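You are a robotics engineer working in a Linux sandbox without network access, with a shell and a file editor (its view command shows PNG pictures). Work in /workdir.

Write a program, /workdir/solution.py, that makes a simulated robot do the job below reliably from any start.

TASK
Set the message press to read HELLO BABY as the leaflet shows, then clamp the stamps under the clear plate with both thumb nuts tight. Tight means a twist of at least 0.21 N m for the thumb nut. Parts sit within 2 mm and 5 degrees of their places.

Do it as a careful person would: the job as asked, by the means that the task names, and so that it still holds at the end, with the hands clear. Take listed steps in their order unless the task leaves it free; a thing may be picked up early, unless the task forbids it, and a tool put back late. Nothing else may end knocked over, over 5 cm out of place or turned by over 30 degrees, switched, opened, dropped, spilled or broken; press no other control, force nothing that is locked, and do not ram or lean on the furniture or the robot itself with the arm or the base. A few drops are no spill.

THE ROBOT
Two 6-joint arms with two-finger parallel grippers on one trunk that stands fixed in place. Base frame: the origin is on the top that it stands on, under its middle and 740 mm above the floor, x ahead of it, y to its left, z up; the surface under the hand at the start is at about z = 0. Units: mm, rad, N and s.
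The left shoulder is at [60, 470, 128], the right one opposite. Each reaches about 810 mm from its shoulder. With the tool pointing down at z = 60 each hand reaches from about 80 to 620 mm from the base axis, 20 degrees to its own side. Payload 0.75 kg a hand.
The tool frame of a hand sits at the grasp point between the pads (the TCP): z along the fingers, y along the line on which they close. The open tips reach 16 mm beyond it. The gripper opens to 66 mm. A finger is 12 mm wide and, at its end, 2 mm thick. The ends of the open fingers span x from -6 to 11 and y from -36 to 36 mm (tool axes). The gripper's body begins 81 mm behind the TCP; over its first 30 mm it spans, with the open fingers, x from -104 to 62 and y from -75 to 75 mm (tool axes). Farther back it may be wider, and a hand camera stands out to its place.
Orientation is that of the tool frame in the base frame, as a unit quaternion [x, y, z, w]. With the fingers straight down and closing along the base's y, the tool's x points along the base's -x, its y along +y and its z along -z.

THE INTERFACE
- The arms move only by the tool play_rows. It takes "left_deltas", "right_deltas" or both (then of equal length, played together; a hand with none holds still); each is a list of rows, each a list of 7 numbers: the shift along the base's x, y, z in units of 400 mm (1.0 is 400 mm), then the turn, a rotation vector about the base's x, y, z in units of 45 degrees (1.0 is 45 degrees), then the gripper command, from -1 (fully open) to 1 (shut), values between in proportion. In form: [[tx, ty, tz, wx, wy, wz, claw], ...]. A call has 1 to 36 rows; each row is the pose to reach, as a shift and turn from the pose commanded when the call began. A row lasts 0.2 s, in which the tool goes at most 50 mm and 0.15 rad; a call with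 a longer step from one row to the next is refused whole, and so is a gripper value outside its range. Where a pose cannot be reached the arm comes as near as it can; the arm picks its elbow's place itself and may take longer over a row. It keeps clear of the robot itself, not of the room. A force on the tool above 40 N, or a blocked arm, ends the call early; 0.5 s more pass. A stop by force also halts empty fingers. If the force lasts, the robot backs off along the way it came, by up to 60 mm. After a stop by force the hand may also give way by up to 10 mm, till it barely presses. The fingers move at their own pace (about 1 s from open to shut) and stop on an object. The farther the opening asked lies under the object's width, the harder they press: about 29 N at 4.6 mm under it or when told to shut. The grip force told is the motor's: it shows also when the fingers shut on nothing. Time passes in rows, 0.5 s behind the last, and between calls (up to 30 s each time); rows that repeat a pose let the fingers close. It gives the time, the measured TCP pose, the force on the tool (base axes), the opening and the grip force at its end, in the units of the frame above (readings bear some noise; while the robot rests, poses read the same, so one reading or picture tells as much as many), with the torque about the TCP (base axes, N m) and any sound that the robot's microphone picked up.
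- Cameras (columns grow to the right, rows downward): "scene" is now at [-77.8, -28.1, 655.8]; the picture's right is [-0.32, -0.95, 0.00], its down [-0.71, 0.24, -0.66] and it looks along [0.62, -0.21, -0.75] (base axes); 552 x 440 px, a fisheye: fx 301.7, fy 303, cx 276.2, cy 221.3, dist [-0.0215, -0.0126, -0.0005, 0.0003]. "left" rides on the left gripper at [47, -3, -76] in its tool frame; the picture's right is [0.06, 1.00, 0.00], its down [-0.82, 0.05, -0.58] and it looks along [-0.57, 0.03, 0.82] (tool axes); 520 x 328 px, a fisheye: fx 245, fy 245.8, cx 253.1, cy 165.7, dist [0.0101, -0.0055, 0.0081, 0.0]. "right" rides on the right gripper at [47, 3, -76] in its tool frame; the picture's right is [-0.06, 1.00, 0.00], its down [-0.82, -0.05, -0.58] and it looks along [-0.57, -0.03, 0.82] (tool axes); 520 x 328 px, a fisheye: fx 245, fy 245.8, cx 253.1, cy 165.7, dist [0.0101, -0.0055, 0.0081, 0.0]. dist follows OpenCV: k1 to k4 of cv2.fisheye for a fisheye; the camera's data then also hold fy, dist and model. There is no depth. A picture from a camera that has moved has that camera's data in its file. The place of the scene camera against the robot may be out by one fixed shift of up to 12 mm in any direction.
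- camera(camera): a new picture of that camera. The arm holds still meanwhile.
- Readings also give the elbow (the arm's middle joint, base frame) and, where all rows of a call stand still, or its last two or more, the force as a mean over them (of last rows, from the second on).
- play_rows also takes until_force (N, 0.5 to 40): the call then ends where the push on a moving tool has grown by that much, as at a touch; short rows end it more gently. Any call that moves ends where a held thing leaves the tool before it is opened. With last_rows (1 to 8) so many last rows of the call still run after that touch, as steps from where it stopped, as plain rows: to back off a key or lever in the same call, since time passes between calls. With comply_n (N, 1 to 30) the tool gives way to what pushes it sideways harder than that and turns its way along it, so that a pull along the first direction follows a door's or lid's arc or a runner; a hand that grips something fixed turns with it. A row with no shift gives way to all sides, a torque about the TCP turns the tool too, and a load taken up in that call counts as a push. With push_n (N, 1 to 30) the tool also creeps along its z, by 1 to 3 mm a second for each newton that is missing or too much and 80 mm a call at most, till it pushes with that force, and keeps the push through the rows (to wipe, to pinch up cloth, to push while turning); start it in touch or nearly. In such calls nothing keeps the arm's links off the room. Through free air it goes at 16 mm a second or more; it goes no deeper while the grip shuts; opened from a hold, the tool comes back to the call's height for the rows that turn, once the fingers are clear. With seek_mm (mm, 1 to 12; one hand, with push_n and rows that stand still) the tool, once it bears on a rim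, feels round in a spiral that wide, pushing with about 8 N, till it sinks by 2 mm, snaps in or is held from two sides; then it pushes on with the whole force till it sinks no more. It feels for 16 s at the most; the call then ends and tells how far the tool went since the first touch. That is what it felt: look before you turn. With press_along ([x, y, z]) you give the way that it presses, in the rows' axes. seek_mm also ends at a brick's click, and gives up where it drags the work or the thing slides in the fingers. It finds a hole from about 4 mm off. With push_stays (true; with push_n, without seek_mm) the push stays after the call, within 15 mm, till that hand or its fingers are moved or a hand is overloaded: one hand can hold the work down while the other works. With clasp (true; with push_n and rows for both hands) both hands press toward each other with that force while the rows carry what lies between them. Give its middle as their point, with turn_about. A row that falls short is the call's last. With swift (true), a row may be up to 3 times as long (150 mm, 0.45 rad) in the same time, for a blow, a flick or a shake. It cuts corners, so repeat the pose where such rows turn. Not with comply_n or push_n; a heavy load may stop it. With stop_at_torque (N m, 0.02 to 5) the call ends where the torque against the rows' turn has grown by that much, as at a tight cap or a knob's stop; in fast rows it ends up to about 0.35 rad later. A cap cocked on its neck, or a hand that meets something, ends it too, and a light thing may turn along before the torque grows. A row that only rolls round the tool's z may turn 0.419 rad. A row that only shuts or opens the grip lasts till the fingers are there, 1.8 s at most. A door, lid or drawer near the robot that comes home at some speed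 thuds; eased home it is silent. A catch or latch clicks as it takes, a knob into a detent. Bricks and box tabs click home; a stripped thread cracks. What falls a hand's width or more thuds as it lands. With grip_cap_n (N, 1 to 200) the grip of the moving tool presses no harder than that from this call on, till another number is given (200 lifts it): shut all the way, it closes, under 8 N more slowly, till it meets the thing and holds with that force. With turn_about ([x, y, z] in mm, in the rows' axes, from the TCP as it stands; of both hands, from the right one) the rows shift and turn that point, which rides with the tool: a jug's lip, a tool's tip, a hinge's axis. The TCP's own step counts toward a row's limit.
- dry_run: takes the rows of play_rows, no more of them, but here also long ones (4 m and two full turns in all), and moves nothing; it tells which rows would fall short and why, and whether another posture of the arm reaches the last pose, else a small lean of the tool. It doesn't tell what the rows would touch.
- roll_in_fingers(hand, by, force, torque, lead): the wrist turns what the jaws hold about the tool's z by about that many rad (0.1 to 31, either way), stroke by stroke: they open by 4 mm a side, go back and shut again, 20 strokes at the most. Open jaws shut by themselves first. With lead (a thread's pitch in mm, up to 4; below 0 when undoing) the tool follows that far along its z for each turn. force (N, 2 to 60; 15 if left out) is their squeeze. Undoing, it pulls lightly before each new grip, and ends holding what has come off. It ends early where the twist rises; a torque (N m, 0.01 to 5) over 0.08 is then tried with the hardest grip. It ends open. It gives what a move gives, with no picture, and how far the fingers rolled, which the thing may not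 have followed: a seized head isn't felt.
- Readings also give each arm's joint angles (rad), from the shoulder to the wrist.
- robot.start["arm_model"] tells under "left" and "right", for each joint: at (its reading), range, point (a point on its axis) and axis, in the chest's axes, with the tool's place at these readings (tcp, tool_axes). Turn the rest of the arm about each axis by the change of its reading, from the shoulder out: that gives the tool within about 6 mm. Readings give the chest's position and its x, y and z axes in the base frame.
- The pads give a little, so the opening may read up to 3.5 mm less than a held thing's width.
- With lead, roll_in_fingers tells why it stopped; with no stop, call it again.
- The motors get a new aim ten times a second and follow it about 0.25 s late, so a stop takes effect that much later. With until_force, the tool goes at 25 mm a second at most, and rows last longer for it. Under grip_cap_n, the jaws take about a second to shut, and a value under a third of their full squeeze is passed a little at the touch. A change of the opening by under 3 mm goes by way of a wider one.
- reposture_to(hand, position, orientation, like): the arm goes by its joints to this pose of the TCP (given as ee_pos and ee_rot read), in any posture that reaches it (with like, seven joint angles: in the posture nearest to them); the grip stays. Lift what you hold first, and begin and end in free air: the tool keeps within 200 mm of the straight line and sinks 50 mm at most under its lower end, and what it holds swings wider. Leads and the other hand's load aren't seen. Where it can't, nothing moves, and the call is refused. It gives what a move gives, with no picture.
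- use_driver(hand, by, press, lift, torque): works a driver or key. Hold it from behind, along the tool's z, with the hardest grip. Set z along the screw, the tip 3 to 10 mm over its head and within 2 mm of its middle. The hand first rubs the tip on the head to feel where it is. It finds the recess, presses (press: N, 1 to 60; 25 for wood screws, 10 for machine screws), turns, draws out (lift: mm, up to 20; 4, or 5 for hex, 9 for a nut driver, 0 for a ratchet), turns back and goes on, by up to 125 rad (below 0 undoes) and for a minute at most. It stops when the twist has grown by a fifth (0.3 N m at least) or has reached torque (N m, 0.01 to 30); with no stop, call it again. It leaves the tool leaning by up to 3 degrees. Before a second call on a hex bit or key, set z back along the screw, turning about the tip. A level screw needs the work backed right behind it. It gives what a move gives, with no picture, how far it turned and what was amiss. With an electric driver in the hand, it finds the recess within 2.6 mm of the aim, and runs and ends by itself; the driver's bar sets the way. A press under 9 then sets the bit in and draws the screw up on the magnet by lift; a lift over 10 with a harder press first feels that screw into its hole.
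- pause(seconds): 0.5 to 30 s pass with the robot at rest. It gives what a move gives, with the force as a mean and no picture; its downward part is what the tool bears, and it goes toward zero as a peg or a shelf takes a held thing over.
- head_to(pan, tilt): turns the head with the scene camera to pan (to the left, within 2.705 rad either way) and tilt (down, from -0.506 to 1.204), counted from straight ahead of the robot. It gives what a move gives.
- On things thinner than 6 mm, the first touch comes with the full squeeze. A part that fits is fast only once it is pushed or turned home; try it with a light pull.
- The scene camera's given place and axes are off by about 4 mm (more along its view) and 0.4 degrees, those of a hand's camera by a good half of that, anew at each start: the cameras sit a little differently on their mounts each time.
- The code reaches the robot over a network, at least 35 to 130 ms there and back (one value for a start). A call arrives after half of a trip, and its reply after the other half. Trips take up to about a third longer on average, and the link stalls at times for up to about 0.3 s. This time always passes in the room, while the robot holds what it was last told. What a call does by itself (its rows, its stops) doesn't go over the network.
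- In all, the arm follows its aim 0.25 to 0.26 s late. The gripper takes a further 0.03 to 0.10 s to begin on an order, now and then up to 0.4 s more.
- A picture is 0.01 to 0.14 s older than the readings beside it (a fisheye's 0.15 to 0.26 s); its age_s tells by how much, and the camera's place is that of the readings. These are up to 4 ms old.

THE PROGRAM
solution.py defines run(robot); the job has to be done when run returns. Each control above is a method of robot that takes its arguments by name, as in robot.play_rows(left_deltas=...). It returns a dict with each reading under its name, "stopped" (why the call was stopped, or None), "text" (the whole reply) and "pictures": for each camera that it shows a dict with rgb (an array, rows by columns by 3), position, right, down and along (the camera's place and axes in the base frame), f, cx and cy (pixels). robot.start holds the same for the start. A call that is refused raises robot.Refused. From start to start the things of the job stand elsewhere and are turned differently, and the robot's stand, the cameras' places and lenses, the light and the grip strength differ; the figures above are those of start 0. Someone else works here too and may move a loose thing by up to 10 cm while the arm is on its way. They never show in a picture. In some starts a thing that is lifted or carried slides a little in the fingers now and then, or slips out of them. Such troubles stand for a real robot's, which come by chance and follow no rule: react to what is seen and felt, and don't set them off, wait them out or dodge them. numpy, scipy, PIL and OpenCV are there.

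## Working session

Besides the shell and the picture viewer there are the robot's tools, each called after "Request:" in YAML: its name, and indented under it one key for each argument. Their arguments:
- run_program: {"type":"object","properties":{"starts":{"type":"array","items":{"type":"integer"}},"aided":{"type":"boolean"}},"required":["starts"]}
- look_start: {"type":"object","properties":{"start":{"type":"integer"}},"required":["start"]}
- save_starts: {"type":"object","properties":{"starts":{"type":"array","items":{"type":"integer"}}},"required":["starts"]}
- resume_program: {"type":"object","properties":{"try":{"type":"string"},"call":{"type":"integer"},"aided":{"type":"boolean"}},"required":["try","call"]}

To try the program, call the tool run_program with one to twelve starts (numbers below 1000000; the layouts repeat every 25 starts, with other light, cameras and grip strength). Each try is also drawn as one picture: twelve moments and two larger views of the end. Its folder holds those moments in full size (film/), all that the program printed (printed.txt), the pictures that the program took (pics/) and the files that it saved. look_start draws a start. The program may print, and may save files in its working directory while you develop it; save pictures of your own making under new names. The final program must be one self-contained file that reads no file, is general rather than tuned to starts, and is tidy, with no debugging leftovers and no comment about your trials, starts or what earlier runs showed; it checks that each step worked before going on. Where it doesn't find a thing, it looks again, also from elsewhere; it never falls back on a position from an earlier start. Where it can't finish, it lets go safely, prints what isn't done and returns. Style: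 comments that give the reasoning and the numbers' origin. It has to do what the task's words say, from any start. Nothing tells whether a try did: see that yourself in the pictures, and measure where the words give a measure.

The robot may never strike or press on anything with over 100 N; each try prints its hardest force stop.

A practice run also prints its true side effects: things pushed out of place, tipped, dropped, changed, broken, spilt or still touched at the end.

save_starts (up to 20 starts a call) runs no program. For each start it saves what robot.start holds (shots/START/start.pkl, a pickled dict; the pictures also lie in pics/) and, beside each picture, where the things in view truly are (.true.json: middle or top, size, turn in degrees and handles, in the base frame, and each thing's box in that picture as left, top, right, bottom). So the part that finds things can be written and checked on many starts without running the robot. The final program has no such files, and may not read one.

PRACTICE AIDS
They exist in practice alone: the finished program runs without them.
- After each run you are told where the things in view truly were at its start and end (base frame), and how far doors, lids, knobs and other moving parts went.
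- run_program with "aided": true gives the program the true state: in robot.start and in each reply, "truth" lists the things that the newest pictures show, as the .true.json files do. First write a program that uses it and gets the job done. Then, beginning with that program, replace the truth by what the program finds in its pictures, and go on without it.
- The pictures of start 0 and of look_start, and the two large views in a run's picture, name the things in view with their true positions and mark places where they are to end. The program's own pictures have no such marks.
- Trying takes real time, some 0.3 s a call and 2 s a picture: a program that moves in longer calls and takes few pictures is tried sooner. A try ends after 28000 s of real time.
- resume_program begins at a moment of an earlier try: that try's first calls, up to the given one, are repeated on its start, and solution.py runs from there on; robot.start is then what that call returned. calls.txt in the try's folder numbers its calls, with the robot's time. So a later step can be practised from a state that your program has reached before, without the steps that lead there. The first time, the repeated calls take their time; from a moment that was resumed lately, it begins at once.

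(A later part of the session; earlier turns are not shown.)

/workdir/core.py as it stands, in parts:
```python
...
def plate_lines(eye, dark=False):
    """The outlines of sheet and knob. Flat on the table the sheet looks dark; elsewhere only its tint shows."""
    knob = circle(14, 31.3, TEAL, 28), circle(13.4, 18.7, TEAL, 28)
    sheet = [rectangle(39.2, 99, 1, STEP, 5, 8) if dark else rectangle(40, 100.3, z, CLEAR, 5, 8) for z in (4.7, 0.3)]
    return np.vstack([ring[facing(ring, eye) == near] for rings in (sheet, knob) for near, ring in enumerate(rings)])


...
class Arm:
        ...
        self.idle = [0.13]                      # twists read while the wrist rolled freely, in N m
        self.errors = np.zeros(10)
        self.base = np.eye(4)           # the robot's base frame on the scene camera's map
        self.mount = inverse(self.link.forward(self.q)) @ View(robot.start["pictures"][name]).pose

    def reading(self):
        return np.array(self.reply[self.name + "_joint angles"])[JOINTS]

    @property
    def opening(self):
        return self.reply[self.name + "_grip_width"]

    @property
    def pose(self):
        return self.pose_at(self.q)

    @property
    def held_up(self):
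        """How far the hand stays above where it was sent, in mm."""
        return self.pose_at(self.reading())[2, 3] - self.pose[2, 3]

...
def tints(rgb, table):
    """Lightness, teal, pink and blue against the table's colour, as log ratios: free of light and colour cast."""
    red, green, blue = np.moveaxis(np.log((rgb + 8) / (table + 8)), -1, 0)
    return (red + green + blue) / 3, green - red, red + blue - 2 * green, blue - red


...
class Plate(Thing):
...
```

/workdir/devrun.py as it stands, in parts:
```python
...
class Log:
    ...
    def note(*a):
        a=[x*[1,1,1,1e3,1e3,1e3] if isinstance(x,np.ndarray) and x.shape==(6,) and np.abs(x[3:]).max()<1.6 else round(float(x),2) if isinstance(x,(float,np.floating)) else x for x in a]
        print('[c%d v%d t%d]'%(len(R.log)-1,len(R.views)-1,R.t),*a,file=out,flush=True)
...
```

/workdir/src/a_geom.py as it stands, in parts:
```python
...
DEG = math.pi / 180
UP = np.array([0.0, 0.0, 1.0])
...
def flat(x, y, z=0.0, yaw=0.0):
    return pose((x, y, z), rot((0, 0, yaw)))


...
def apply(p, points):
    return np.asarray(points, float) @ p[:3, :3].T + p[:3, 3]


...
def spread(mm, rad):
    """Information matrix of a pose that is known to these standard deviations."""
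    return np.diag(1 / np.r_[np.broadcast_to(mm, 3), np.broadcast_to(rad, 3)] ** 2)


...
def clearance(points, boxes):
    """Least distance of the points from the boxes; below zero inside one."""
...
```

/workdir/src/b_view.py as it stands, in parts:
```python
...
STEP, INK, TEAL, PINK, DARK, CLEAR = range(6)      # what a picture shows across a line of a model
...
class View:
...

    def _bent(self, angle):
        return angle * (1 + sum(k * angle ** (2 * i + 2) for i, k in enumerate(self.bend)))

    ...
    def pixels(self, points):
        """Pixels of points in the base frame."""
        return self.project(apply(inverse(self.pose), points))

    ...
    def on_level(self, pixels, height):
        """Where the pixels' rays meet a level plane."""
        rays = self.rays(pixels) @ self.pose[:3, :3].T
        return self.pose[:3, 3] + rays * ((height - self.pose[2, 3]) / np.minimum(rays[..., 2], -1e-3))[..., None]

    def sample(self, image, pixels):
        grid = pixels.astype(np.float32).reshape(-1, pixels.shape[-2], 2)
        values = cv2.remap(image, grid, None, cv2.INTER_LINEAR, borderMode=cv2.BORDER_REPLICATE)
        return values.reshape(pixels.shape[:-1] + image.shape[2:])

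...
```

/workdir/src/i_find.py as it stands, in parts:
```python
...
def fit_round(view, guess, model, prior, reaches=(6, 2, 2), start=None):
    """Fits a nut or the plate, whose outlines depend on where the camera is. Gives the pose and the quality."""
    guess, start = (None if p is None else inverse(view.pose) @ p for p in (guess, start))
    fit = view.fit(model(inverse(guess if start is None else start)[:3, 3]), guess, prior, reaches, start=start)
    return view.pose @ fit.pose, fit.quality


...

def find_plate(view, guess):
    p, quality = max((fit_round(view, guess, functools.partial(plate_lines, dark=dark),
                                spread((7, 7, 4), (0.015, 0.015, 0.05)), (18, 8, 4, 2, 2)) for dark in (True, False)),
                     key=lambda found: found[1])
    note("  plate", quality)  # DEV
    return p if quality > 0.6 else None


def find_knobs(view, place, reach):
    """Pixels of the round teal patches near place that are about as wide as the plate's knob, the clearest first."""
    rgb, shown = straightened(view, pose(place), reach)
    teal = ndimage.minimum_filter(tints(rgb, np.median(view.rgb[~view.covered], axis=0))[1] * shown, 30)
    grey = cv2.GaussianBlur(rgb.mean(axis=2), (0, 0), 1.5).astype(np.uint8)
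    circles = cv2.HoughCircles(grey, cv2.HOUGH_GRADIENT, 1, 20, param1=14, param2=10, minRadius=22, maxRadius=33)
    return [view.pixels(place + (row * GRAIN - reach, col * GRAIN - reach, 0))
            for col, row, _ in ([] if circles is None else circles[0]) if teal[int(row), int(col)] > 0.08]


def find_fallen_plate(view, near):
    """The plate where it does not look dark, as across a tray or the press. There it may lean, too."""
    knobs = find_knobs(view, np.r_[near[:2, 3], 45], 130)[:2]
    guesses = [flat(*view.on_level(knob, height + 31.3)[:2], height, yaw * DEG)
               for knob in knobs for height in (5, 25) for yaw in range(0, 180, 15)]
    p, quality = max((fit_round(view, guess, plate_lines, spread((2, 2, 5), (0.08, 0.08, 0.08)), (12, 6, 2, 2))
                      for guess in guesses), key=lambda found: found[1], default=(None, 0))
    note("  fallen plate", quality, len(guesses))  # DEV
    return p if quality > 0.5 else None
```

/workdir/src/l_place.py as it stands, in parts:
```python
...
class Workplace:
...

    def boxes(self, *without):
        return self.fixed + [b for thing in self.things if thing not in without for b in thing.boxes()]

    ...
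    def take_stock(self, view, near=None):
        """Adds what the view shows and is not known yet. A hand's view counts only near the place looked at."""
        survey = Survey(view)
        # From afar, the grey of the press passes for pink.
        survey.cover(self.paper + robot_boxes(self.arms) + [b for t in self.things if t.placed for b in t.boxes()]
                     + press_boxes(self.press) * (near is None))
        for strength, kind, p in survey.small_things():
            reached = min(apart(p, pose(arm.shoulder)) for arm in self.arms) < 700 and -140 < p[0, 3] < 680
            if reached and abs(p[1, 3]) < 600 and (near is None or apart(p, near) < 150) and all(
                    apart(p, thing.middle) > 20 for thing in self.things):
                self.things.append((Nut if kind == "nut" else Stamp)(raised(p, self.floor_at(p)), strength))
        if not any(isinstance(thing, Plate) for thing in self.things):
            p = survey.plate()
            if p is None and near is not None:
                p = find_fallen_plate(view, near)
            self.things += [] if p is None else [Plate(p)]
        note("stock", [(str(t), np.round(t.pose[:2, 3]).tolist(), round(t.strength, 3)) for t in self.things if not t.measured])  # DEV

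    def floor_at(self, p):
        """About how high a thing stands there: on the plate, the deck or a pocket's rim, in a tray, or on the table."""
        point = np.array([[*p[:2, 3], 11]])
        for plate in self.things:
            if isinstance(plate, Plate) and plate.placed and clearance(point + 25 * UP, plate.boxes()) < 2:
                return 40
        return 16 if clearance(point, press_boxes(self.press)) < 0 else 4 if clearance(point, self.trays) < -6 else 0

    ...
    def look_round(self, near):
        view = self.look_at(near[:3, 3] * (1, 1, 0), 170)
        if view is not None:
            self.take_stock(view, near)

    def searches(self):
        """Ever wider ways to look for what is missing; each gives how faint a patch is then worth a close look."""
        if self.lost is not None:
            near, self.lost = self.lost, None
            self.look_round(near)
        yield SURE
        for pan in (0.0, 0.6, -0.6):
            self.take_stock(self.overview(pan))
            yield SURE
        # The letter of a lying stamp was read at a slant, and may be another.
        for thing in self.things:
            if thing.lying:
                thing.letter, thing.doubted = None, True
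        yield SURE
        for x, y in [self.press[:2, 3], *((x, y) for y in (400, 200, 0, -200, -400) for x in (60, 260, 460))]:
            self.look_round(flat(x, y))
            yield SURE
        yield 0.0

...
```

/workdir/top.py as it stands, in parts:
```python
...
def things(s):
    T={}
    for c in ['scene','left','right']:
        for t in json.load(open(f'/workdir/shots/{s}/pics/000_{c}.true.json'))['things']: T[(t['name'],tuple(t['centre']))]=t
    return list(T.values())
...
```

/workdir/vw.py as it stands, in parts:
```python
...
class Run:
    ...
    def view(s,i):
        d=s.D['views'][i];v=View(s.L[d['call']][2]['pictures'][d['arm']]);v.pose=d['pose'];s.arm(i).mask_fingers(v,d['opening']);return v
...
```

```bash
cd /workdir && grep -E "DROPPED|TROUBLE|stock|tipped|MOVE|not seen|seated" runs/021_start50/notes.txt | cut -c1-250 | sed -n 1,120p
```

```text
[c4 v-1 t8] stock [('nut', [466.0, -420.0], 0.587), ('nut', [424.0, -324.0], 0.586), ('stamp', [386.0, 36.0], 0.123), ('stamp', [484.0, 148.0], 0.119), ('stamp', [204.0, -488.0], 0.117), ('stamp', [466.0, -176.0], 0.115), ('stamp', [82.0, 76.0], 0.11
[c33 v13 t75]   tipped [(0.71, None, [-0.8, -0.6, -0.0]), (0.7, None, [-0.8, -0.6, -0.0]), (0.65, None, [0.8, 0.6, -0.0]), (0.64, None, [0.7, 0.7, 0.0])]
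[c59 v24 t124] stock [('stamp', [-90.0, -100.0], 0.025), ('stamp', [342.0, 598.0], 0.022), ('stamp', [216.0, 560.0], 0.022), ('stamp', [-42.0, 588.0], 0.02), ('stamp', [282.0, 564.0], 0.041), ('stamp', [-92.0, 124.0], 0.021)]
[c61 v25 t127] MOVE stamp H [ 206.84 -490.41    0.06] right 7.29 36.5 False [ 180. -280.]
[c79 v28 t153] MOVE stamp H [ 180.06 -280.2    -2.38] right 1.09 40.7 True [318.79 -81.09]
[c104 v37 t181] seated? stamp H H 0.98 0.78 [-0.1  -0.03 -0.12  4.68 -0.95  3.29]
[c104 v37 t181] MOVE stamp E [ 465.38 -173.33    0.09] right 1.13 40.7 True [ 318.73 -106.66]
[c123 v43 t209] seated? stamp E E 0.99 0.81 [-0.07  0.08 -0.03  9.96 -0.08  3.96]
[c123 v43 t209] MOVE stamp L [81.03 78.18  0.07] right 2.09 40.7 True [ 318.66 -132.23]
[c136 v46 t229] DROPPED stamp L [ 304.59 -122.71   91.13] None
[c137 v46 t230] TROUBLE the arm was stopped: the held thing left
[c142 v47 t236] stock [('stamp', [-90.0, -100.0], 0.025), ('stamp', [342.0, 598.0], 0.022), ('stamp', [216.0, 560.0], 0.022), ('stamp', [-42.0, 588.0], 0.02), ('stamp', [-92.0, 124.0], 0.021), ('stamp', [314.0, -186.0], 0.063), ('stamp', [294.0, -236
[c150 v51 t245]   tipped [(0.48, None, [-0.0, 1.0, 0.0]), (0.46, None, [0.8, 0.7, -0.0]), (0.46, None, [0.2, 1.0, -0.0]), (0.46, None, [-0.0, -1.0, -0.0])]
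[c152 v52 t248] MOVE stamp [ 317.94 -186.4    36.77] right 19.09 40.7 False [ 440. -160.]
[c154 v53 t256]   tipped [(0.59, None, [-0.0, 1.0, -0.0]), (0.58, None, [-0.8, -0.6, 0.0]), (0.58, None, [-0.8, -0.6, 0.0]), (0.57, None, [-0.8, -0.6, 0.0])]
[c156 v54 t259]   tipped [(0.52, None, [-0.1, 1.0, -0.0]), (0.52, None, [0.0, -1.0, -0.0]), (0.49, None, [-0.8, -0.6, 0.0]), (0.48, None, [0.7, 0.7, 0.0])]
[c158 v55 t263]   tipped [(0.57, None, [-0.1, 1.0, -0.0]), (0.51, None, [0.1, -1.0, -0.0]), (0.51, None, [-0.7, -0.7, -0.0]), (0.49, None, [-0.0, -1.0, -0.0])]
[c162 v55 t270] TROUBLE the fingers closed to 0.0 mm at the stamp
[c164 v55 t273] MOVE stamp [ 317.1 -188.3   37.9] right 19.68 40.7 False [ 440. -160.]
[c167 v56 t282] TROUBLE the stamp is no longer where it was
[c171 v57 t288] stock [('stamp', [-90.0, -100.0], 0.025), ('stamp', [342.0, 598.0], 0.022), ('stamp', [216.0, 560.0], 0.022), ('stamp', [-42.0, 588.0], 0.02), ('stamp', [-92.0, 124.0], 0.021), ('stamp', [242.0, -104.0], 0.026), ('stamp', [244.0, -182
[c173 v58 t290]   tipped [(0.5, None, [0.0, 1.0, -0.0]), (0.46, None, [-0.9, 0.5, 0.0]), (0.43, None, [-0.4, -0.9, 0.0]), (0.42, None, [1.0, -0.1, -0.0])]
[c175 v59 t294] MOVE stamp [ 318.91 -187.06   32.42] right 19.18 40.7 False [ 440. -160.]
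[c178 v60 t303]   tipped [(0.56, None, [0.0, 1.0, -0.0]), (0.45, None, [0.4, 0.9, 0.0]), (0.44, None, [0.9, 0.5, 0.0]), (0.44, None, [0.5, -0.9, 0.0])]
[c182 v60 t310] TROUBLE the fingers closed to 0.0 mm at the stamp
[c184 v60 t313] MOVE stamp [ 318.88 -188.83   30.46] left 19.84 40.7 False [ 440. -160.]
[c188 v61 t324]   tipped [(0.61, None, [0.1, 1.0, -0.0]), (0.54, None, [-0.1, -1.0, 0.0]), (0.5, None, [-0.2, -1.0, -0.0]), (0.5, None, [-0.1, 1.0, 0.0])]
[c201 v63 t346] MOVE stamp [ 439.3  -160.75    8.8 ] right 1.63 40.7 True [ 318.66 -132.23]
[c205 v64 t360] MOVE stamp L [ 443.25 -158.81    0.03] right 1.14 40.7 True [ 318.66 -132.23]
[c238 v77 t401] seated? stamp L V 0.06 0.67 [ 0.25  0.05  0.1   0.   -0.01  3.13]
[c240 v78 t404] seated? stamp L None 0.0 0.48 [ 1.17  0.18  0.06  9.79 -0.83 16.88]
[c242 v79 t407] seated? stamp L None 0.0 0.47 [  0.07  -0.08  -0.07   4.77  -0.66 -31.05]
[c244 v80 t409] stock [('stamp', [-90.0, -100.0], 0.025), ('stamp', [342.0, 598.0], 0.022), ('stamp', [216.0, 560.0], 0.022), ('stamp', [-42.0, 588.0], 0.02), ('stamp', [-92.0, 124.0], 0.021), ('stamp', [242.0, -104.0], 0.026), ('stamp', [244.0, -182
[c246 v81 t411]   tipped [(0.62, None, [-0.0, 1.0, 0.0]), (0.48, None, [-1.0, -0.0, -0.0]), (0.48, None, [-0.0, -0.0, -1.0]), (0.42, None, [-0.0, 0.0, -1.0])]
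[c252 v84 t420] MOVE stamp L [ 319.03 -145.     32.66] left 19.52 40.7 False [ 440. -160.]
[c256 v85 t431] TROUBLE the stamp L is no longer where it was
[c261 v86 t443] stock [('stamp', [-90.0, -100.0], 0.025), ('stamp', [342.0, 598.0], 0.022), ('stamp', [216.0, 560.0], 0.022), ('stamp', [-42.0, 588.0], 0.02), ('stamp', [-92.0, 124.0], 0.021), ('stamp', [242.0, -104.0], 0.026), ('stamp', [244.0, -182
[c263 v87 t445]   tipped [(0.53, None, [0.0, -0.0, -1.0]), (0.53, None, [0.0, 1.0, -0.0]), (0.53, None, [-1.0, 0.2, 0.0]), (0.45, None, [0.0, -0.0, -1.0])]
[c267 v89 t451] MOVE stamp [ 319.61 -113.32   37.39] right 49.84 40.7 False [ 400. -140.]
[c270 v90 t471] TROUBLE the stamp E is no longer where it was
[c274 v91 t476] stock [('stamp', [-90.0, -100.0], 0.025), ('stamp', [342.0, 598.0], 0.022), ('stamp', [216.0, 560.0], 0.022), ('stamp', [-42.0, 588.0], 0.02), ('stamp', [-92.0, 124.0], 0.021), ('stamp', [242.0, -104.0], 0.026), ('stamp', [244.0, -182
[c276 v92 t478]   tipped [(0.48, None, [-0.0, 1.0, -0.0]), (0.46, None, [0.0, 1.0, -0.0]), (0.45, None, [-0.7, -0.7, -0.0]), (0.45, None, [-0.2, 1.0, -0.0])]
[c280 v94 t484] TROUBLE the fingers find no room at the stamp
[c284 v95 t492] stock [('stamp', [-90.0, -100.0], 0.025), ('stamp', [342.0, 598.0], 0.022), ('stamp', [216.0, 560.0], 0.022), ('stamp', [-42.0, 588.0], 0.02), ('stamp', [-92.0, 124.0], 0.021), ('stamp', [242.0, -104.0], 0.026), ('stamp', [244.0, -182
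[c286 v96 t494]   tipped [(0.52, None, [-1.0, 0.2, -0.0]), (0.47, None, [-1.0, 0.0, -0.0]), (0.41, None, [1.0, -0.1, -0.0]), (0.4, None, [-1.0, 0.2, -0.0])]
[c290 v98 t500] TROUBLE the fingers find no room at the stamp
[c294 v99 t507] stock [('stamp', [-90.0, -100.0], 0.025), ('stamp', [342.0, 598.0], 0.022), ('stamp', [216.0, 560.0], 0.022), ('stamp', [-42.0, 588.0], 0.02), ('stamp', [-92.0, 124.0], 0.021), ('stamp', [242.0, -104.0], 0.026), ('stamp', [244.0, -182
[c306 v105 t526] MOVE stamp L [ 318.2  -134.89   16.98] right 2.99 40.7 True [ 318.66 -132.23]
[c309 v106 t533] TROUBLE the stamp L is no longer where it was
[c313 v107 t538] stock [('stamp', [-90.0, -100.0], 0.025), ('stamp', [342.0, 598.0], 0.022), ('stamp', [216.0, 560.0], 0.022), ('stamp', [-42.0, 588.0], 0.02), ('stamp', [-92.0, 124.0], 0.021), ('stamp', [242.0, -104.0], 0.026), ('stamp', [244.0, -18
[c315 v108 t540]   tipped [(0.63, None, [-0.0, -1.0, -0.0]), (0.59, None, [0.0, 1.0, -0.0]), (0.49, None, [-1.0, -0.0, -0.0]), (0.48, None, [-1.0, -0.0, -0.0])]
[c319 v110 t546] MOVE stamp [ 318.93 -116.76   25.5 ] right 18.07 40.7 False [ 440.  -146.5]
[c322 v111 t552] TROUBLE the stamp is no longer where it was
[c326 v112 t558] stock [('stamp', [-90.0, -100.0], 0.025), ('stamp', [342.0, 598.0], 0.022), ('stamp', [216.0, 560.0], 0.022), ('stamp', [-42.0, 588.0], 0.02), ('stamp', [-92.0, 124.0], 0.021), ('stamp', [242.0, -104.0], 0.026), ('stamp', [244.0, -18
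[c328 v113 t560]   tipped [(0.51, None, [1.0, -0.1, 0.0]), (0.49, None, [0.0, 1.0, -0.0]), (0.47, None, [0.0, 1.0, -0.0]), (0.46, None, [-0.2, 1.0, -0.0])]
[c332 v115 t566] TROUBLE the fingers find no room at the stamp
[c336 v116 t574] stock [('stamp', [-90.0, -100.0], 0.025), ('stamp', [342.0, 598.0], 0.022), ('stamp', [216.0, 560.0], 0.022), ('stamp', [-42.0, 588.0], 0.02), ('stamp', [-92.0, 124.0], 0.021), ('stamp', [242.0, -104.0], 0.026), ('stamp', [244.0, -18
[c346 v121 t591] MOVE stamp L [ 318.85 -134.09   16.81] right 2.65 40.7 True [ 318.66 -132.23]
[c349 v122 t598] TROUBLE the stamp L is no longer where it was
[c353 v123 t602] stock [('stamp', [-90.0, -100.0], 0.025), ('stamp', [342.0, 598.0], 0.022), ('stamp', [216.0, 560.0], 0.022), ('stamp', [-42.0, 588.0], 0.02), ('stamp', [-92.0, 124.0], 0.021), ('stamp', [242.0, -104.0], 0.026), ('stamp', [244.0, -18
[c355 v124 t605]   tipped [(0.49, None, [0.0, -0.0, -1.0]), (0.46, None, [0.8, -0.5, 0.0]), (0.44, None, [-0.0, -1.0, 0.0]), (0.44, None, [1.0, 0.0, -0.0])]
[c359 v126 t612] MOVE stamp [ 319.2  -129.76   45.52] right 32.36 40.7 False [ 433.25 -148.31]
[c362 v127 t623]   tipped [(0.71, None, [0.0, -0.0, -1.0]), (0.51, None, [-0.0, -1.0, 0.0]), (0.47, None, [0.0, -1.0, 0.0]), (0.47, None, [-1.0, -0.0, -0.0])]
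[c364 v128 t627]   tipped [(0.7, None, [0.0, -0.0, -1.0]), (0.5, None, [0.1, 1.0, -0.0]), (0.49, None, [1.0, 0.1, 0.0]), (0.48, None, [1.0, 0.0, 0.0])]
[c376 v130 t648] MOVE stamp [ 401.6  -200.54   11.02] right 17.9 40.7 False [ 420.  -226.5]
[c379 v131 t657] TROUBLE the stamp is no longer where it was
[c383 v132 t662] stock [('stamp', [-90.0, -100.0], 0.025), ('stamp', [342.0, 598.0], 0.022), ('stamp', [216.0, 560.0], 0.022), ('stamp', [-42.0, 588.0], 0.02), ('stamp', [-92.0, 124.0], 0.021), ('stamp', [242.0, -104.0], 0.026), ('stamp', [244.0, -18
[c385 v133 t665]   tipped [(0.73, None, [0.8, 0.7, -0.0]), (0.72, None, [0.8, 0.7, -0.0]), (0.71, None, [0.8, 0.7, -0.0]), (0.7, None, [-0.8, -0.7, 0.0])]
[c387 v134 t671] MOVE stamp [ 434.23 -149.13   16.79] right 18.82 40.7 False [ 420. -160.]
[c390 v135 t680] TROUBLE the stamp is no longer where it was
[c394 v136 t686] stock [('stamp', [-90.0, -100.0], 0.025), ('stamp', [342.0, 598.0], 0.022), ('stamp', [216.0, 560.0], 0.022), ('stamp', [-42.0, 588.0], 0.02), ('stamp', [-92.0, 124.0], 0.021), ('stamp', [242.0, -104.0], 0.026), ('stamp', [244.0, -18
[c396 v137 t689]   tipped [(0.73, None, [0.0, 0.0, -1.0]), (0.72, None, [0.0, -0.0, -1.0]), (0.72, None, [0.0, -0.0, -1.0]), (0.69, None, [0.5, -0.9, -0.0])]
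[c398 v138 t694] MOVE stamp [ 379.06 -300.65   11.52] right 19.42 40.7 False [ 420. -260.]
[c401 v139 t704]   tipped [(1.0, None, [0.7, 0.7, 0.0]), (0.86, None, [0.8, 0.7, 0.0]), (0.86, None, [0.8, 0.7, 0.0]), (0.69, None, [-0.7, -0.7, 0.0])]
[c415 v141 t727] MOVE stamp [ 420.9  -259.87    1.09] right 1.11 40.7 True [ 318.66 -132.23]
[c418 v142 t735] MOVE stamp L [ 422.19 -263.16    0.06] right 1.17 40.7 True [ 318.66 -132.23]
[c437 v148 t767] seated? stamp L L 0.97 0.77 [-0.06 -0.29  0.05  6.66  1.21 -3.21]
[c437 v148 t767] MOVE stamp [ 440.76 -160.2    22.2 ] right 32.01 40.7 False [ 446.75 -171.69]
[c440 v149 t778]   tipped [(0.89, None, [0.0, 0.0, -1.0]), (0.73, None, [0.0, 0.0, -1.0]), (0.67, None, [0.0, 0.0, -1.0]), (0.59, None, [-0.0, 0.0, -1.0])]
[c453 v151 t799] MOVE stamp [ 447.14 -171.25   10.06] right 18.82 40.7 False [ 420. -160.]
[c456 v152 t805]   tipped [(1.22, 'L', [-0.5, 0.9, 0.0]), (1.07, 'L', [-0.5, 0.9, 0.0]), (1.07, 'L', [-0.5, 0.9, 0.0]), (0.87, 'L', [-0.6, 0.8, -0.0])]
[c456 v152 t805] MOVE stamp L [ 447.35 -171.26   10.74] right 18.79 40.7 False [ 420. -160.]
[c459 v153 t812]   tipped [(1.24, 'L', [-0.4, 0.9, 0.0]), (1.09, 'L', [-0.4, 0.9, 0.0]), (1.09, 'L', [-0.4, 0.9, 0.0]), (0.96, 'L', [-0.5, 0.8, -0.0])]
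[c473 v155 t835] MOVE stamp L [ 421.28 -159.68    0.97] right 1.11 40.7 True [ 318.6 -157.8]
[c494 v162 t863] seated? stamp L L 0.96 0.75 [-0.08  0.   -0.06  6.1  -0.1   1.9 ]
[c494 v162 t863] MOVE stamp O [368.39 -45.17   1.32] right 1.57 40.7 True [ 318.53 -183.37]
[c513 v168 t889] seated? stamp O O 0.98 0.8 [ 0.27  0.29 -0.1   8.94  1.52  5.67]
[c513 v168 t889] MOVE stamp B [ 180.34 -153.89    0.07] right 1.67 40.7 True [274.86 -93.76]
[c532 v174 t916] seated? stamp B B 0.98 0.83 [-0.17 -0.09  0.05 -5.04  0.76  3.5 ]
[c532 v174 t916] MOVE stamp A [480.6  148.79   0.11] left 4.42 40.7 True [ 274.8  -119.33]
[c552 v180 t952] seated? stamp A A 0.97 0.75 [-0.21 -0.36  0.13 -7.55  3.51  1.71]
[c552 v180 t952] MOVE stamp B [383.93  34.71   0.13] left 4.92 36.5 False [180. -80.]
[c569 v183 t982] MOVE stamp B [178.14 -80.17  -0.18] right 1.58 40.7 True [ 274.73 -144.9 ]
[c589 v189 t1012] seated? stamp B B 0.98 0.89 [-0.16  0.55  0.01 10.76  1.4  -2.18]
[c589 v189 t1012] MOVE stamp Y [420.51 -79.45   0.13] right 1.19 40.7 True [ 274.67 -170.47]
[c608 v195 t1038] seated? stamp Y Y 0.98 0.86 [ 0.03 -0.18 -0.1  -9.28 -0.07 -2.85]
[c610 v196 t1040] seated? stamp H H 0.98 0.9 [  0.33  -0.34  -0.15  -0.57 -11.66  12.21]
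[c610 v196 t1040] seated? stamp E E 0.98 0.79 [ 0.4   0.44 -0.1   2.33 -6.78 13.11]
[c610 v196 t1040] seated? stamp L L 0.98 0.8 [ 0.41 -0.2  -0.11 -2.39 -6.74 22.66]
[c610 v196 t1040] seated? stamp L L 0.91 0.73 [-0.   -0.17  0.   -1.36 -3.1  25.95]
[c610 v196 t1040] seated? stamp O O 0.95 0.79 [ 0.46 -0.08  0.03 -4.14 -4.97 -0.57]
[c610 v196 t1040] seated? stamp B B 0.98 0.63 [-0.3   0.4  -0.03 13.11  7.31 11.71]
[c610 v196 t1040] seated? stamp A A 0.96 0.72 [-0.09 -0.42 -0.03 -8.06  1.53  0.34]
[c610 v196 t1040] seated? stamp B B 0.97 0.62 [ -0.18   0.22  -0.06  -4.04   4.26 -12.7 ]
[c610 v196 t1040] seated? stamp Y Y 0.95 0.54 [ -0.46   0.22  -0.04  -4.04   6.89 -17.11]
[c612 v197 t1044] seated? stamp Y Y 0.97 0.8 [-0.43  0.26  0.14  2.5   1.98 10.55]
[c614 v198 t1050] seated? stamp Y Y 0.98 0.81 [-0.07  0.46  0.02  9.25 -6.7  -8.96]
[c614 v198 t1050] MOVE plate [253.14 291.53   1.19] left 4.81 42.4 False [140.  80.]
[c626 v200 t1073] DROPPED plate [157.42 108.34 103.11] None
[c627 v200 t1075] TROUBLE the arm was stopped: the held thing left
[c632 v201 t1080] stock [('stamp', [-90.0, -100.0], 0.025), ('stamp', [342.0, 598.0], 0.022), ('stamp', [216.0, 560.0], 0.022), ('stamp', [-42.0, 588.0], 0.02), ('stamp', [-92.0, 124.0], 0.021), ('stamp', [242.0, -104.0], 0.026), ('stamp', [244.0, -1
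[c634 v202 t1086] MOVE plate [157.08 112.6    0.95] right 2.43 42.4 True [ 296.71 -132.17]
[c654 v209 t1123] seated? plate [-0.05  0.45 -0.19 -3.68  3.97 -3.9 ]
[c654 v209 t1123] MOVE nut [ 430.76 -325.13    0.14] right 0.51 41.4 True [296.93 -48.17]
[c682 v219 t1159] seated? nut [ 0.28  0.31  0.   -1.91  4.31  0.  ]
[c773 v226 t1329] MOVE nut [ 474.71 -421.64    0.14] right 0.55 41.4 True [ 296.5  -216.17]
[c799 v235 t1363] seated? nut [ 0.18  0.29  0.   -2.4   5.46  0.  ]
```

```bash
cd /workdir && cp -r src src_ctx10 && head -30 src/a_geom.py && python - <<'EOF'
import re
p='src/i_find.py';s=open(p).read()
old=s[s.index("def find_plate(view, guess):"):s.index("def find_knobs(")]
new='''def fit_fallen_plate(view, guess, prior, reaches):
    """Over a teal tray the sheet's tint is lost, and the knob stands out by its shade alone."""
    def model(p, eye):
        samples = plate_lines(eye)
        knob = samples[:, 6] == TEAL
        beside = apply(p, samples[:, :3] * np.where(knob[:, None], (1.3, 1.3, 1), (1.1, 1.04, 1)))
        over = tints(view.sample(view.rgb, view.pixels(beside)), view.ground)[1] > 0.12
        samples[over & knob, 6] = STEP
        return samples[knob | ~over]

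    rough, _ = fit_round(view, guess, functools.partial(model, guess), prior, reaches)
    return fit_round(view, guess, functools.partial(model, rough), prior, (2, 2), start=rough)


def find_plate(view, guess):
    p, quality = max((fit_round(view, guess, functools.partial(plate_lines, dark=dark),
                                spread((7, 7, 4), (0.015, 0.015, 0.05)), (18, 8, 4, 2, 2)) for dark in (True, False)),
                     key=lambda found: found[1])
    note("  plate", quality)  # DEV
    if quality > 0.6:
        return p
    p, quality = fit_fallen_plate(view, guess, spread(4, 0.04), (12, 6, 2, 2))
    note("  plate as fallen", quality)  # DEV
    return p if quality > 0.55 else None


'''
s=s.replace(old,new)
s=s.replace("tints(rgb, np.median(view.rgb[~view.covered], axis=0))[1]","tints(rgb, view.ground)[1]")
old=s[s.index("    guesses = [flat(*view.on_level(knob"):]
new='''    guesses = [flat(*view.on_level(knob, height + 31.3)[:2], height, yaw * DEG)
               for knob in knobs for height in (5, 30) for yaw in range(0, 180, 15)]
    p, quality = max((fit_fallen_plate(view, guess, spread((2, 2, 7), 0.08), (12, 6, 2, 2)) for guess in guesses),
                     key=lambda found: found[1], default=(None, 0))
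    note("  fallen plate", quality, len(guesses))  # DEV
    return p if quality > 0.55 else None
'''
s=s.replace(old,new)
open(p,'w').write(s)

p='src/b_view.py';s=open(p).read()
s=s.replace('''    def _bent(self, angle):''','''    @functools.cached_property
    def ground(self):
        """The commonest colour of a hand's picture is the table's."""
        return np.median(self.rgb[~self.covered], axis=0)

    def _bent(self, angle):''')
open(p,'w').write(s)

p='src/l_place.py';s=open(p).read()
old=s[s.index("        if not any(isinstance(thing, Plate) for thing in self.things):"):s.index('        note("stock"')]
new='''        if self.plate is None and (p := survey.plate()) is not None:
            self.things.append(Plate(p))
'''
s=s.replace(old,new)
s=s.replace('''    def boxes(self, *without):''','''    @property
    def plate(self):
        return next((thing for thing in self.things if isinstance(thing, Plate)), None)

    def boxes(self, *without):''')
old=s[s.index("        for plate in self.things:"):s.index("        return 16 if")]
new='''        if self.plate is not None and self.plate.placed and clearance(point + 25 * UP, self.plate.boxes()) < 2:
            return 40
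'''
s=s.replace(old,new)
old=s[s.index("        if view is not None:\n            self.take_stock(view, near)"):s.index("    def searches(")]
new='''        if view is None:
            return
        # Taking stock masks the placed stamps, and the plate may have fallen onto just those.
        self.take_stock(copy.copy(view), near)
        if self.plate is None and (p := find_fallen_plate(view, near)) is not None:
            self.things.append(Plate(p))

'''
s=s.replace(old,new)
open(p,'w').write(s)
EOF
grep -n "def spread" -A6 src/a_geom.py
```

```text
import collections
import contextlib
import functools
import itertools
import math

import cv2
import numpy as np
from scipy import ndimage

DEG = math.pi / 180
UP = np.array([0.0, 0.0, 1.0])


class Trouble(Exception):
    """A step did not work; the message tells what was seen or felt."""


class Unfinished(Exception):
    """The job cannot go on."""


# ------------------------------------------------------------------ poses (4 x 4, mm and rad)

def rot(vector):
    return cv2.Rodrigues(np.asarray(vector, float))[0]


def rotvec(matrix):
    return cv2.Rodrigues(np.ascontiguousarray(matrix[:3, :3]))[0].ravel()
89:def spread(mm, rad):
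90-    """Information matrix of a pose that is known to these standard deviations."""
91-    return np.diag(1 / np.r_[np.broadcast_to(mm, 3), np.broadcast_to(rad, 3)] ** 2)
92-
93-
94-def box(p, low, high):
95-    """A box in the frame p, as the pose of its middle and its half sizes."""
```

```bash
cd /workdir && cat src/e_arm.py src/g_routes.py
```

```text
# ------------------------------------------------------------------ moving a soft arm

FULL_OPENING = 66.0
ROW_MM, ROW_RAD = 42.0, 0.125       # a full step; the robot takes 50 mm and 0.15 rad a row
READING_ERROR = 1.3e-3              # the joints are read in steps of 1.5 mrad


class Arm:
    """One arm with its camera. Poses are where the tool truly is, as far as the camera has shown."""

    def __init__(self, robot, name):
        self.robot, self.name = robot, name
        self.link = Linkage(robot.start["arm_model"][name], np.array(robot.start["chest position"]))
        self.reply = robot.start
        self.q = self.reading()
        # A joint moves only once its aim leads it by this much (rad); the first guess is refined on the way.
        self.friction = np.array([4.2, 10.0, 8.5, 3.0, 3.0, 4.0]) * 1e-3
        self.way = np.zeros(6)
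        self.doubt = np.array([np.full(6, 0.005 ** 2), np.zeros(6), (0.2 * self.friction) ** 2])
        self.aim = self.aim_for(self.q, self.way)
        self.asked, self.touching = FULL_OPENING, False
        self.load, self.held = None, None       # what the fingers hold, and its pose in the tool's frame
        self.idle = [0.13]                      # twists read while the wrist rolled freely, in N m
        self.errors = np.zeros(10)
        self.base = np.eye(4)           # the robot's base frame on the scene camera's map
        self.mount = inverse(self.link.forward(self.q)) @ View(robot.start["pictures"][name]).pose

    def reading(self):
        return np.array(self.reply[self.name + "_joint angles"])[JOINTS]

    @property
    def opening(self):
        return self.reply[self.name + "_grip_width"]

    @property
    def pose(self):
        return self.pose_at(self.q)

    @property
    def held_up(self):
        """How far the hand stays above where it was sent, in mm."""
        return self.pose_at(self.reading())[2, 3] - self.pose[2, 3]

    @property
    def bears(self):
        """Whether the hand presses on something: on a free way down, the joints' friction reads as 4.5 N at most."""
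        return self.reply[self.name + "_ft_force"][2] > 6

    @property
    def rolled(self):
        return self.link.hand * self.q[5]

    @property
    def twist(self):
        """The torque against a clockwise roll, the wrist's own friction included."""
        return self.reply[self.name + "_moment"][2]

    @property
    def shoulder(self):
        return apply(self.base, self.link.shoulder)

    def bend(self, q):
        """True minus read joint angles: six offsets, and four gives that grow with the load."""
        (upper, fore, twist, hand), errors = self.link.loads(q), self.errors
        return errors[:6] + (0, errors[6] * upper + errors[7] * fore, errors[8] * (fore - 1), errors[9] * twist,
                             errors[9] * hand, 0)

    def pose_at(self, q):
        return self.base @ self.link.forward(q + self.bend(q))

    def takes(self, q, margin):
        """Whether q keeps a margin from the joints' limits, and from a straight elbow or wrist."""
        inside = np.all((q > self.link.limits[:, 0] + margin) & (q < self.link.limits[:, 1] - margin))
        return inside and q[2] - self.link.crank > 0.16 + 2 * margin and q[4] > 0.1 + 2 * margin and abs(q[3]) < 1.7

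    def joints_for(self, p, margin=0.06):
        """The readings that put the tool at p, or None."""
        q = self.link.backward(inverse(self.base) @ p)
        if q is None:
            return None
        q = q - self.bend(q)
        return q if self.takes(q, margin) else None

    def lead(self, q, way):
        """How much of each joint's friction its aim has to make up for; the shoulder's grows with its load."""
        return way * (1, 0.6 + 0.75 * abs(self.link.loads(q)[0]), 1, 1, 1, 1)

    def aim_for(self, q, way):
        """The command that holds the joints at q: against their sag, and against the friction of their last way."""
        upper, fore, twist, hand = self.link.loads(q)
        sag = np.array([0, 15 * upper + 7.5 * fore, 11 * fore, 8 * twist, 10 * hand, 0]) * 1e-3
        return self.link.forward(q - sag + self.friction * self.lead(q, way))

    def straight(self, start, p):
        """Joint path along a straight line of the tool, or None."""
        first = self.pose_at(start)
        shift, turn = p[:3, 3] - first[:3, 3], rotvec(p[:3, :3] @ first[:3, :3].T)
        count = 1 + int(max(np.linalg.norm(shift) / 15, np.linalg.norm(turn) / 0.1))
        path = [start]
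        for share in np.arange(1, count + 1) / count:
            q = self.joints_for(pose(first[:3, 3] + share * shift, rot(share * turn) @ first[:3, :3]), 0.02)
            if q is None or np.abs(q - path[-1]).max() > 0.6:
                return None
            path.append(q)
        return path[1:]

    def go(self, *poses, **options):
        """Moves in straight lines through the poses."""
        path = [self.q]
        for p in poses:
            part = self.straight(path[-1], p)
            if part is None:
                raise Trouble(f"the {self.name} arm does not reach {np.round(p[:3, 3])}")
            path += part
        self.follow(path, **options)

    def lower(self, p):
        """Comes down to p. Gives how far above it the hand stays, in mm.

        At its full length the arm may land 10 mm off, so it aims high and makes up the rest by its readings.
        """
        self.go(raised(p, 14))
        self.go(raised(p, 2), touching=True)
        for step in range(5):
            gap = (self.pose - p)[2, 3] + self.held_up
            note("  lower", gap, self.held_up, self.reply[self.name + "_ft_force"][2])  # DEV
            if gap < 1.2 or self.bears or step == 4:
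                return gap
            self.go(raised(self.pose, -min(gap, 6)), touching=True)

    def follow(self, path, **options):
        """Moves along a joint path, easing in and out so that the joints do not swing past its end."""
        frames = [self.link.forward(q) for q in path]
        steps = [to_twist(inverse(a) @ b) for a, b in zip(frames, frames[1:])]
        length = np.cumsum([0] + [1e-6 + max(np.linalg.norm(s[:3]) / ROW_MM, np.linalg.norm(s[3:]) / ROW_RAD)
                                  for s in steps])
        marks, step = [length[-1]], 0.06
        while marks[-1] > step:
            marks.append(marks[-1] - step)
            step = min(2.2 * step, 1, 0.3 + 0.5 * marks[-1])
        self.play([np.array([np.interp(mark, length, joint) for joint in np.transpose(path)]) for mark in marks[::-1]],
                  **options)

    def roll(self, angle, step, **options):
        """Rolls the wrist alone to this angle, counted clockwise from above, by up to step a row."""
        goal = np.r_[self.q[:5], self.link.hand * angle]
        self.play(np.linspace(self.q, goal, 2 + int(abs(angle - self.rolled) / step))[1:], rest=2, **options)

    def rows(self, aims):
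        return {self.name + "_deltas": [[*map(float, (a[:3, 3] - self.aim[:3, 3]) / 400),
                                         *map(float, rotvec(a[:3, :3] @ self.aim[:3, :3].T) / (45 * DEG)),
                                         1 - 2 * self.asked / FULL_OPENING] for a in aims]}

    def play(self, path, opening=None, touching=False, rest=1, **options):
        """Plays one row for each joint vector. With touching, the hand may be held back by what it meets."""
        self.asked = self.asked if opening is None else opening
        before, way_before, q, aims = self.q, self.way, self.q, [self.aim]
        for after in path:
            self.way = np.where(np.abs(after - q) > 2e-4, np.sign(after - q), self.way)
            q, last = after, aims[-1]
            step = to_twist(inverse(last) @ self.aim_for(q, self.way))
            most = 0.147 if np.abs(step[:5]).max() > 1e-6 else 0.415        # a pure roll may be faster
            parts = 1 + int(max(np.linalg.norm(step[:3]) / 49, np.linalg.norm(step[3:]) / most))
            aims += [last @ from_twist(step * (i + 1) / parts) for i in range(parts)]
        aims = aims[1:] + aims[-1:] * rest
        for first in range(0, len(aims), 36):
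            self.reply = self.robot.play_rows(**self.rows(aims[first:first + 36]), **options)
            self.aim = aims[first:first + 36][-1]
            if self.reply["stopped"] or "out of reach" in self.reply["text"]:
                self.lose_track()
                raise Trouble(f"the {self.name} arm was stopped: {self.reply['stopped'] or 'out of reach'}")
        self.touching = touching
        if touching:
            self.q = q
        else:
            self.settle(q, self.lead(q, self.way) - self.lead(before, way_before), np.linalg.norm(q - before))

    def settle(self, planned, turned, travel):
        """A Kalman filter for each joint weighs plan against reading, and learns the friction from reversals."""
        place, both, friction = self.doubt
        place = place + 2 * turned * both + turned ** 2 * friction + 0.0004 ** 2 + (0.006 * min(travel, 1)) ** 2
        both = both + turned * friction
        surprise, total = self.reading() - planned, place + READING_ERROR ** 2
        self.q = self.reading() + np.clip((place / total - 1) * surprise, -0.0025, 0.0025)
        self.friction = np.clip(self.friction - both / total * np.clip(surprise, -0.006, 0.006), 1e-3, 0.02)
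        self.doubt = np.array([place - place ** 2 / total, both - place * both / total,
                               friction - both ** 2 / total + 0.0001 ** 2])
        self.aim = self.aim_for(self.q, self.way)

    def lose_track(self):
        """After a stop or one of the robot's own routines, the command lies near the readings."""
        self.q, self.way = self.reading(), np.zeros(6)
        self.aim = self.aim_for(self.q, self.way)
        self.doubt[:2] = ((0.02 ** 2,), (0,))

    def grip(self, opening, **options):
        """Moves only the fingers; such a row lasts till they are there."""
        self.asked = opening
        row = [0.0] * 6 + [1 - 2 * opening / FULL_OPENING]
        self.reply = self.robot.play_rows(**{self.name + "_deltas": [row, row]}, **options)

    def look(self):
        """A picture of the hand's camera, placed by the joints and with the fingers masked."""
        view = View(self.robot.camera(camera=self.name)["pictures"][self.name])
        view.pose = self.pose_at(self.reading() if self.touching else self.q) @ self.mount
        self.mask_fingers(view, self.opening)
        return view

    def mask_fingers(self, view, opening):
        mask = np.zeros(view.grey.shape, np.uint8)
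        for side in (1, -1):
            points = np.vstack([finger_slice(opening, side, back) for back in range(0, 60, 6)])
            outline = view.project(apply(inverse(self.mount), points))
            cv2.fillConvexPoly(mask, cv2.convexHull(outline.round().astype(np.int32)), 1)
        view.covered = view.covered | (cv2.dilate(mask, np.ones((7, 7), np.uint8)) > 0)


# ------------------------------------------------------------------ ways through the room

TABLE = box(np.eye(4), (-2000, -2000, -100), (2000, 2000, 0))


def robot_boxes(arms):
    return moved(arms[0].base, MAST) + [b for arm in arms for b in moved(arm.base, base_boxes(arm.link.shoulder))]


class Space:
    """What one arm has to keep clear of: the given boxes, the table, the mast and its own base."""

    def __init__(self, arm, boxes, load=None):
        self.arm, self.load = arm, np.zeros((0, 3)) if load is None else load
        self.mast = moved(arm.base, MAST)
        self.boxes = boxes + [TABLE]
        self.body = robot_boxes([arm])
        # Ways lead 14 mm above all low things: a load that slips has then not far to fall.
        tops = [middle[2, 3] + np.abs(middle[2, :3]) @ half for middle, half in boxes]
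        self.ceiling = 14 + max([top for top in tops if top < 100], default=50)

    def points(self, p, opening):
        return apply(p, np.vstack([hand_points(round(opening)), self.load]))

    def gaps(self, q, opening):
        """Clearance from the room, and from the robot itself, which counts the forearm (35 mm thick) too."""
        frames = self.arm.link.frames(q)
        forearm = apply(self.arm.base, np.linspace(frames[2][:3, 3], frames[3][:3, 3], 12))
        points = self.points(self.arm.pose_at(q), opening)
        return clearance(points, self.boxes), min(clearance(points, self.body), clearance(forearm, self.mast) - 35)

    def aloft(self, q):
        """The way from q up over the low things; at the arm's full length it also draws in."""
        p = self.arm.pose_at(q)
        rise = self.ceiling - self.points(p, FULL_OPENING)[:, 2].min()
        if rise < 3:
            return []
        inward = unit((self.arm.shoulder - p[:3, 3]) * (1, 1, 0))
        for share in (0, 0.2, 0.5, 1):
            path = self.arm.straight(q, pose(rise * (UP + share * inward)) @ p)
            if path:
                return path
        return []

    def across(self, a, b):
        """Joint path along a straight line of the TCP, with the hand rolling evenly, or None."""
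        first, last = self.arm.pose_at(a), self.arm.pose_at(b)
        count = 2 + int(max(np.linalg.norm(last[:3, 3] - first[:3, 3]) / 20, np.abs(b - a).max() / 0.12))
        path = []
        for share in np.arange(1, count) / count:
            q, between = a + share * (b - a), first + share * (last - first)
            along = unit(between[:3, 2])
            side = unit(np.cross(along, (1, 0, 0)))
            found = self.arm.link.backward(inverse(self.arm.base) @ pose(
                between[:3, 3], np.array([np.cross(side, along), side, along]).T))
            if found is None:
                return None
            path.append(np.r_[(found - self.arm.bend(found))[:5], q[5]])
        return path + [b] if all(self.arm.takes(q, 0.02) for q in path) else None

    def swing(self, a, b):
        count = 2 + int(np.abs(b - a).max() / 0.06)
        return list(np.linspace(a, b, count)[1:])

    def drawn_in(self, q, radius, height):
        """The joints that hold the hand straight down, this far out in the direction that the arm has at q."""
        direction = self.arm.link.hand * q[0]
        place = self.arm.link.shoulder * (1, 1, 0) + (radius * math.cos(direction), radius * math.sin(direction), height)
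        return np.r_[self.arm.link.backward(pose(place) @ hand_down(direction))[:5], q[5]]

    def route(self, goal, opening):
        """The shortest of a few ways to the joints goal that keeps well clear, or else the clearest.

        That is 12 mm from the room, and 30 mm from the robot, which may refuse to come nearer to itself.
        The way comes in two legs: up and across, and down.
        """
        start = self.arm.q
        up, down = self.aloft(start), self.aloft(goal)
        a, b = ([start] + up)[-1], ([goal] + down)[-1]
        wanted = np.min([(13, 31), self.gaps(a, opening), self.gaps(b, opening)], axis=0) - 1
        stops = [[]] + [[self.drawn_in(q, radius, height) for q in ends] for radius, height in
                        ((400, 150), (320, 150), (400, 280), (280, 250))
                        for ends in ([a], [b], [np.r_[a[:5], b[5]]], [np.r_[b[:5], a[5]]], [a, b])]
        best = (-np.inf, None)
        for between, join in itertools.product(stops, (self.across, self.swing)):
            parts = [join(*ends) for ends in itertools.pairwise([a, *between, b])]
            if None in parts:
                continue
            middle = list(itertools.chain(*parts))
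            least = np.min([self.gaps(q, opening) for q in middle], axis=0)
            best = max(best, (np.inf if all(least >= wanted) else least.min(), middle), key=lambda way: way[0])
            if best[0] == np.inf:
                break
        if best[0] < min(*wanted, 2):
            raise Trouble(f"no clear way for the {self.arm.name} arm")
        return up + best[1], ([goal] + down)[-2::-1]

    def travel(self, p, opening=None):
        """The hand halts between the legs: the lagging joints would cut the corner and stick 10 mm off."""
        goal = self.arm.joints_for(p, 0.02)
        if goal is None:
            raise Trouble(f"the {self.arm.name} arm does not reach {np.round(p[:3, 3])}")
        width = self.arm.opening if opening is None else max(opening, self.arm.opening)
        for leg in filter(None, self.route(goal, width)):
            self.arm.follow([self.arm.q] + leg, opening=opening)

    def viewpoint(self, target, depth, yaws=range(0, 360, 45), leans=(0, 20, 35, -20)):
        """The handiest pose that has the target this far ahead of the open fingers, or None."""
        outward = unit((target - self.arm.shoulder) * (1, 1, 0))
        best = (np.inf, None)
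        for yaw, lean in itertools.product(yaws, leans):
            p = pose(target, rot(np.cross(outward, UP) * lean * DEG)) @ hand_down(yaw * DEG) @ pose((10, 0, -depth))
            q = self.arm.joints_for(p, 0.1)
            if q is None:
                continue
            cost = leans.index(lean) * 2 + np.abs(q - self.arm.q).max()
            if cost < best[0] and min(self.gaps(q, FULL_OPENING)) > 20:
                best = (cost, p)
        return best[1]
```

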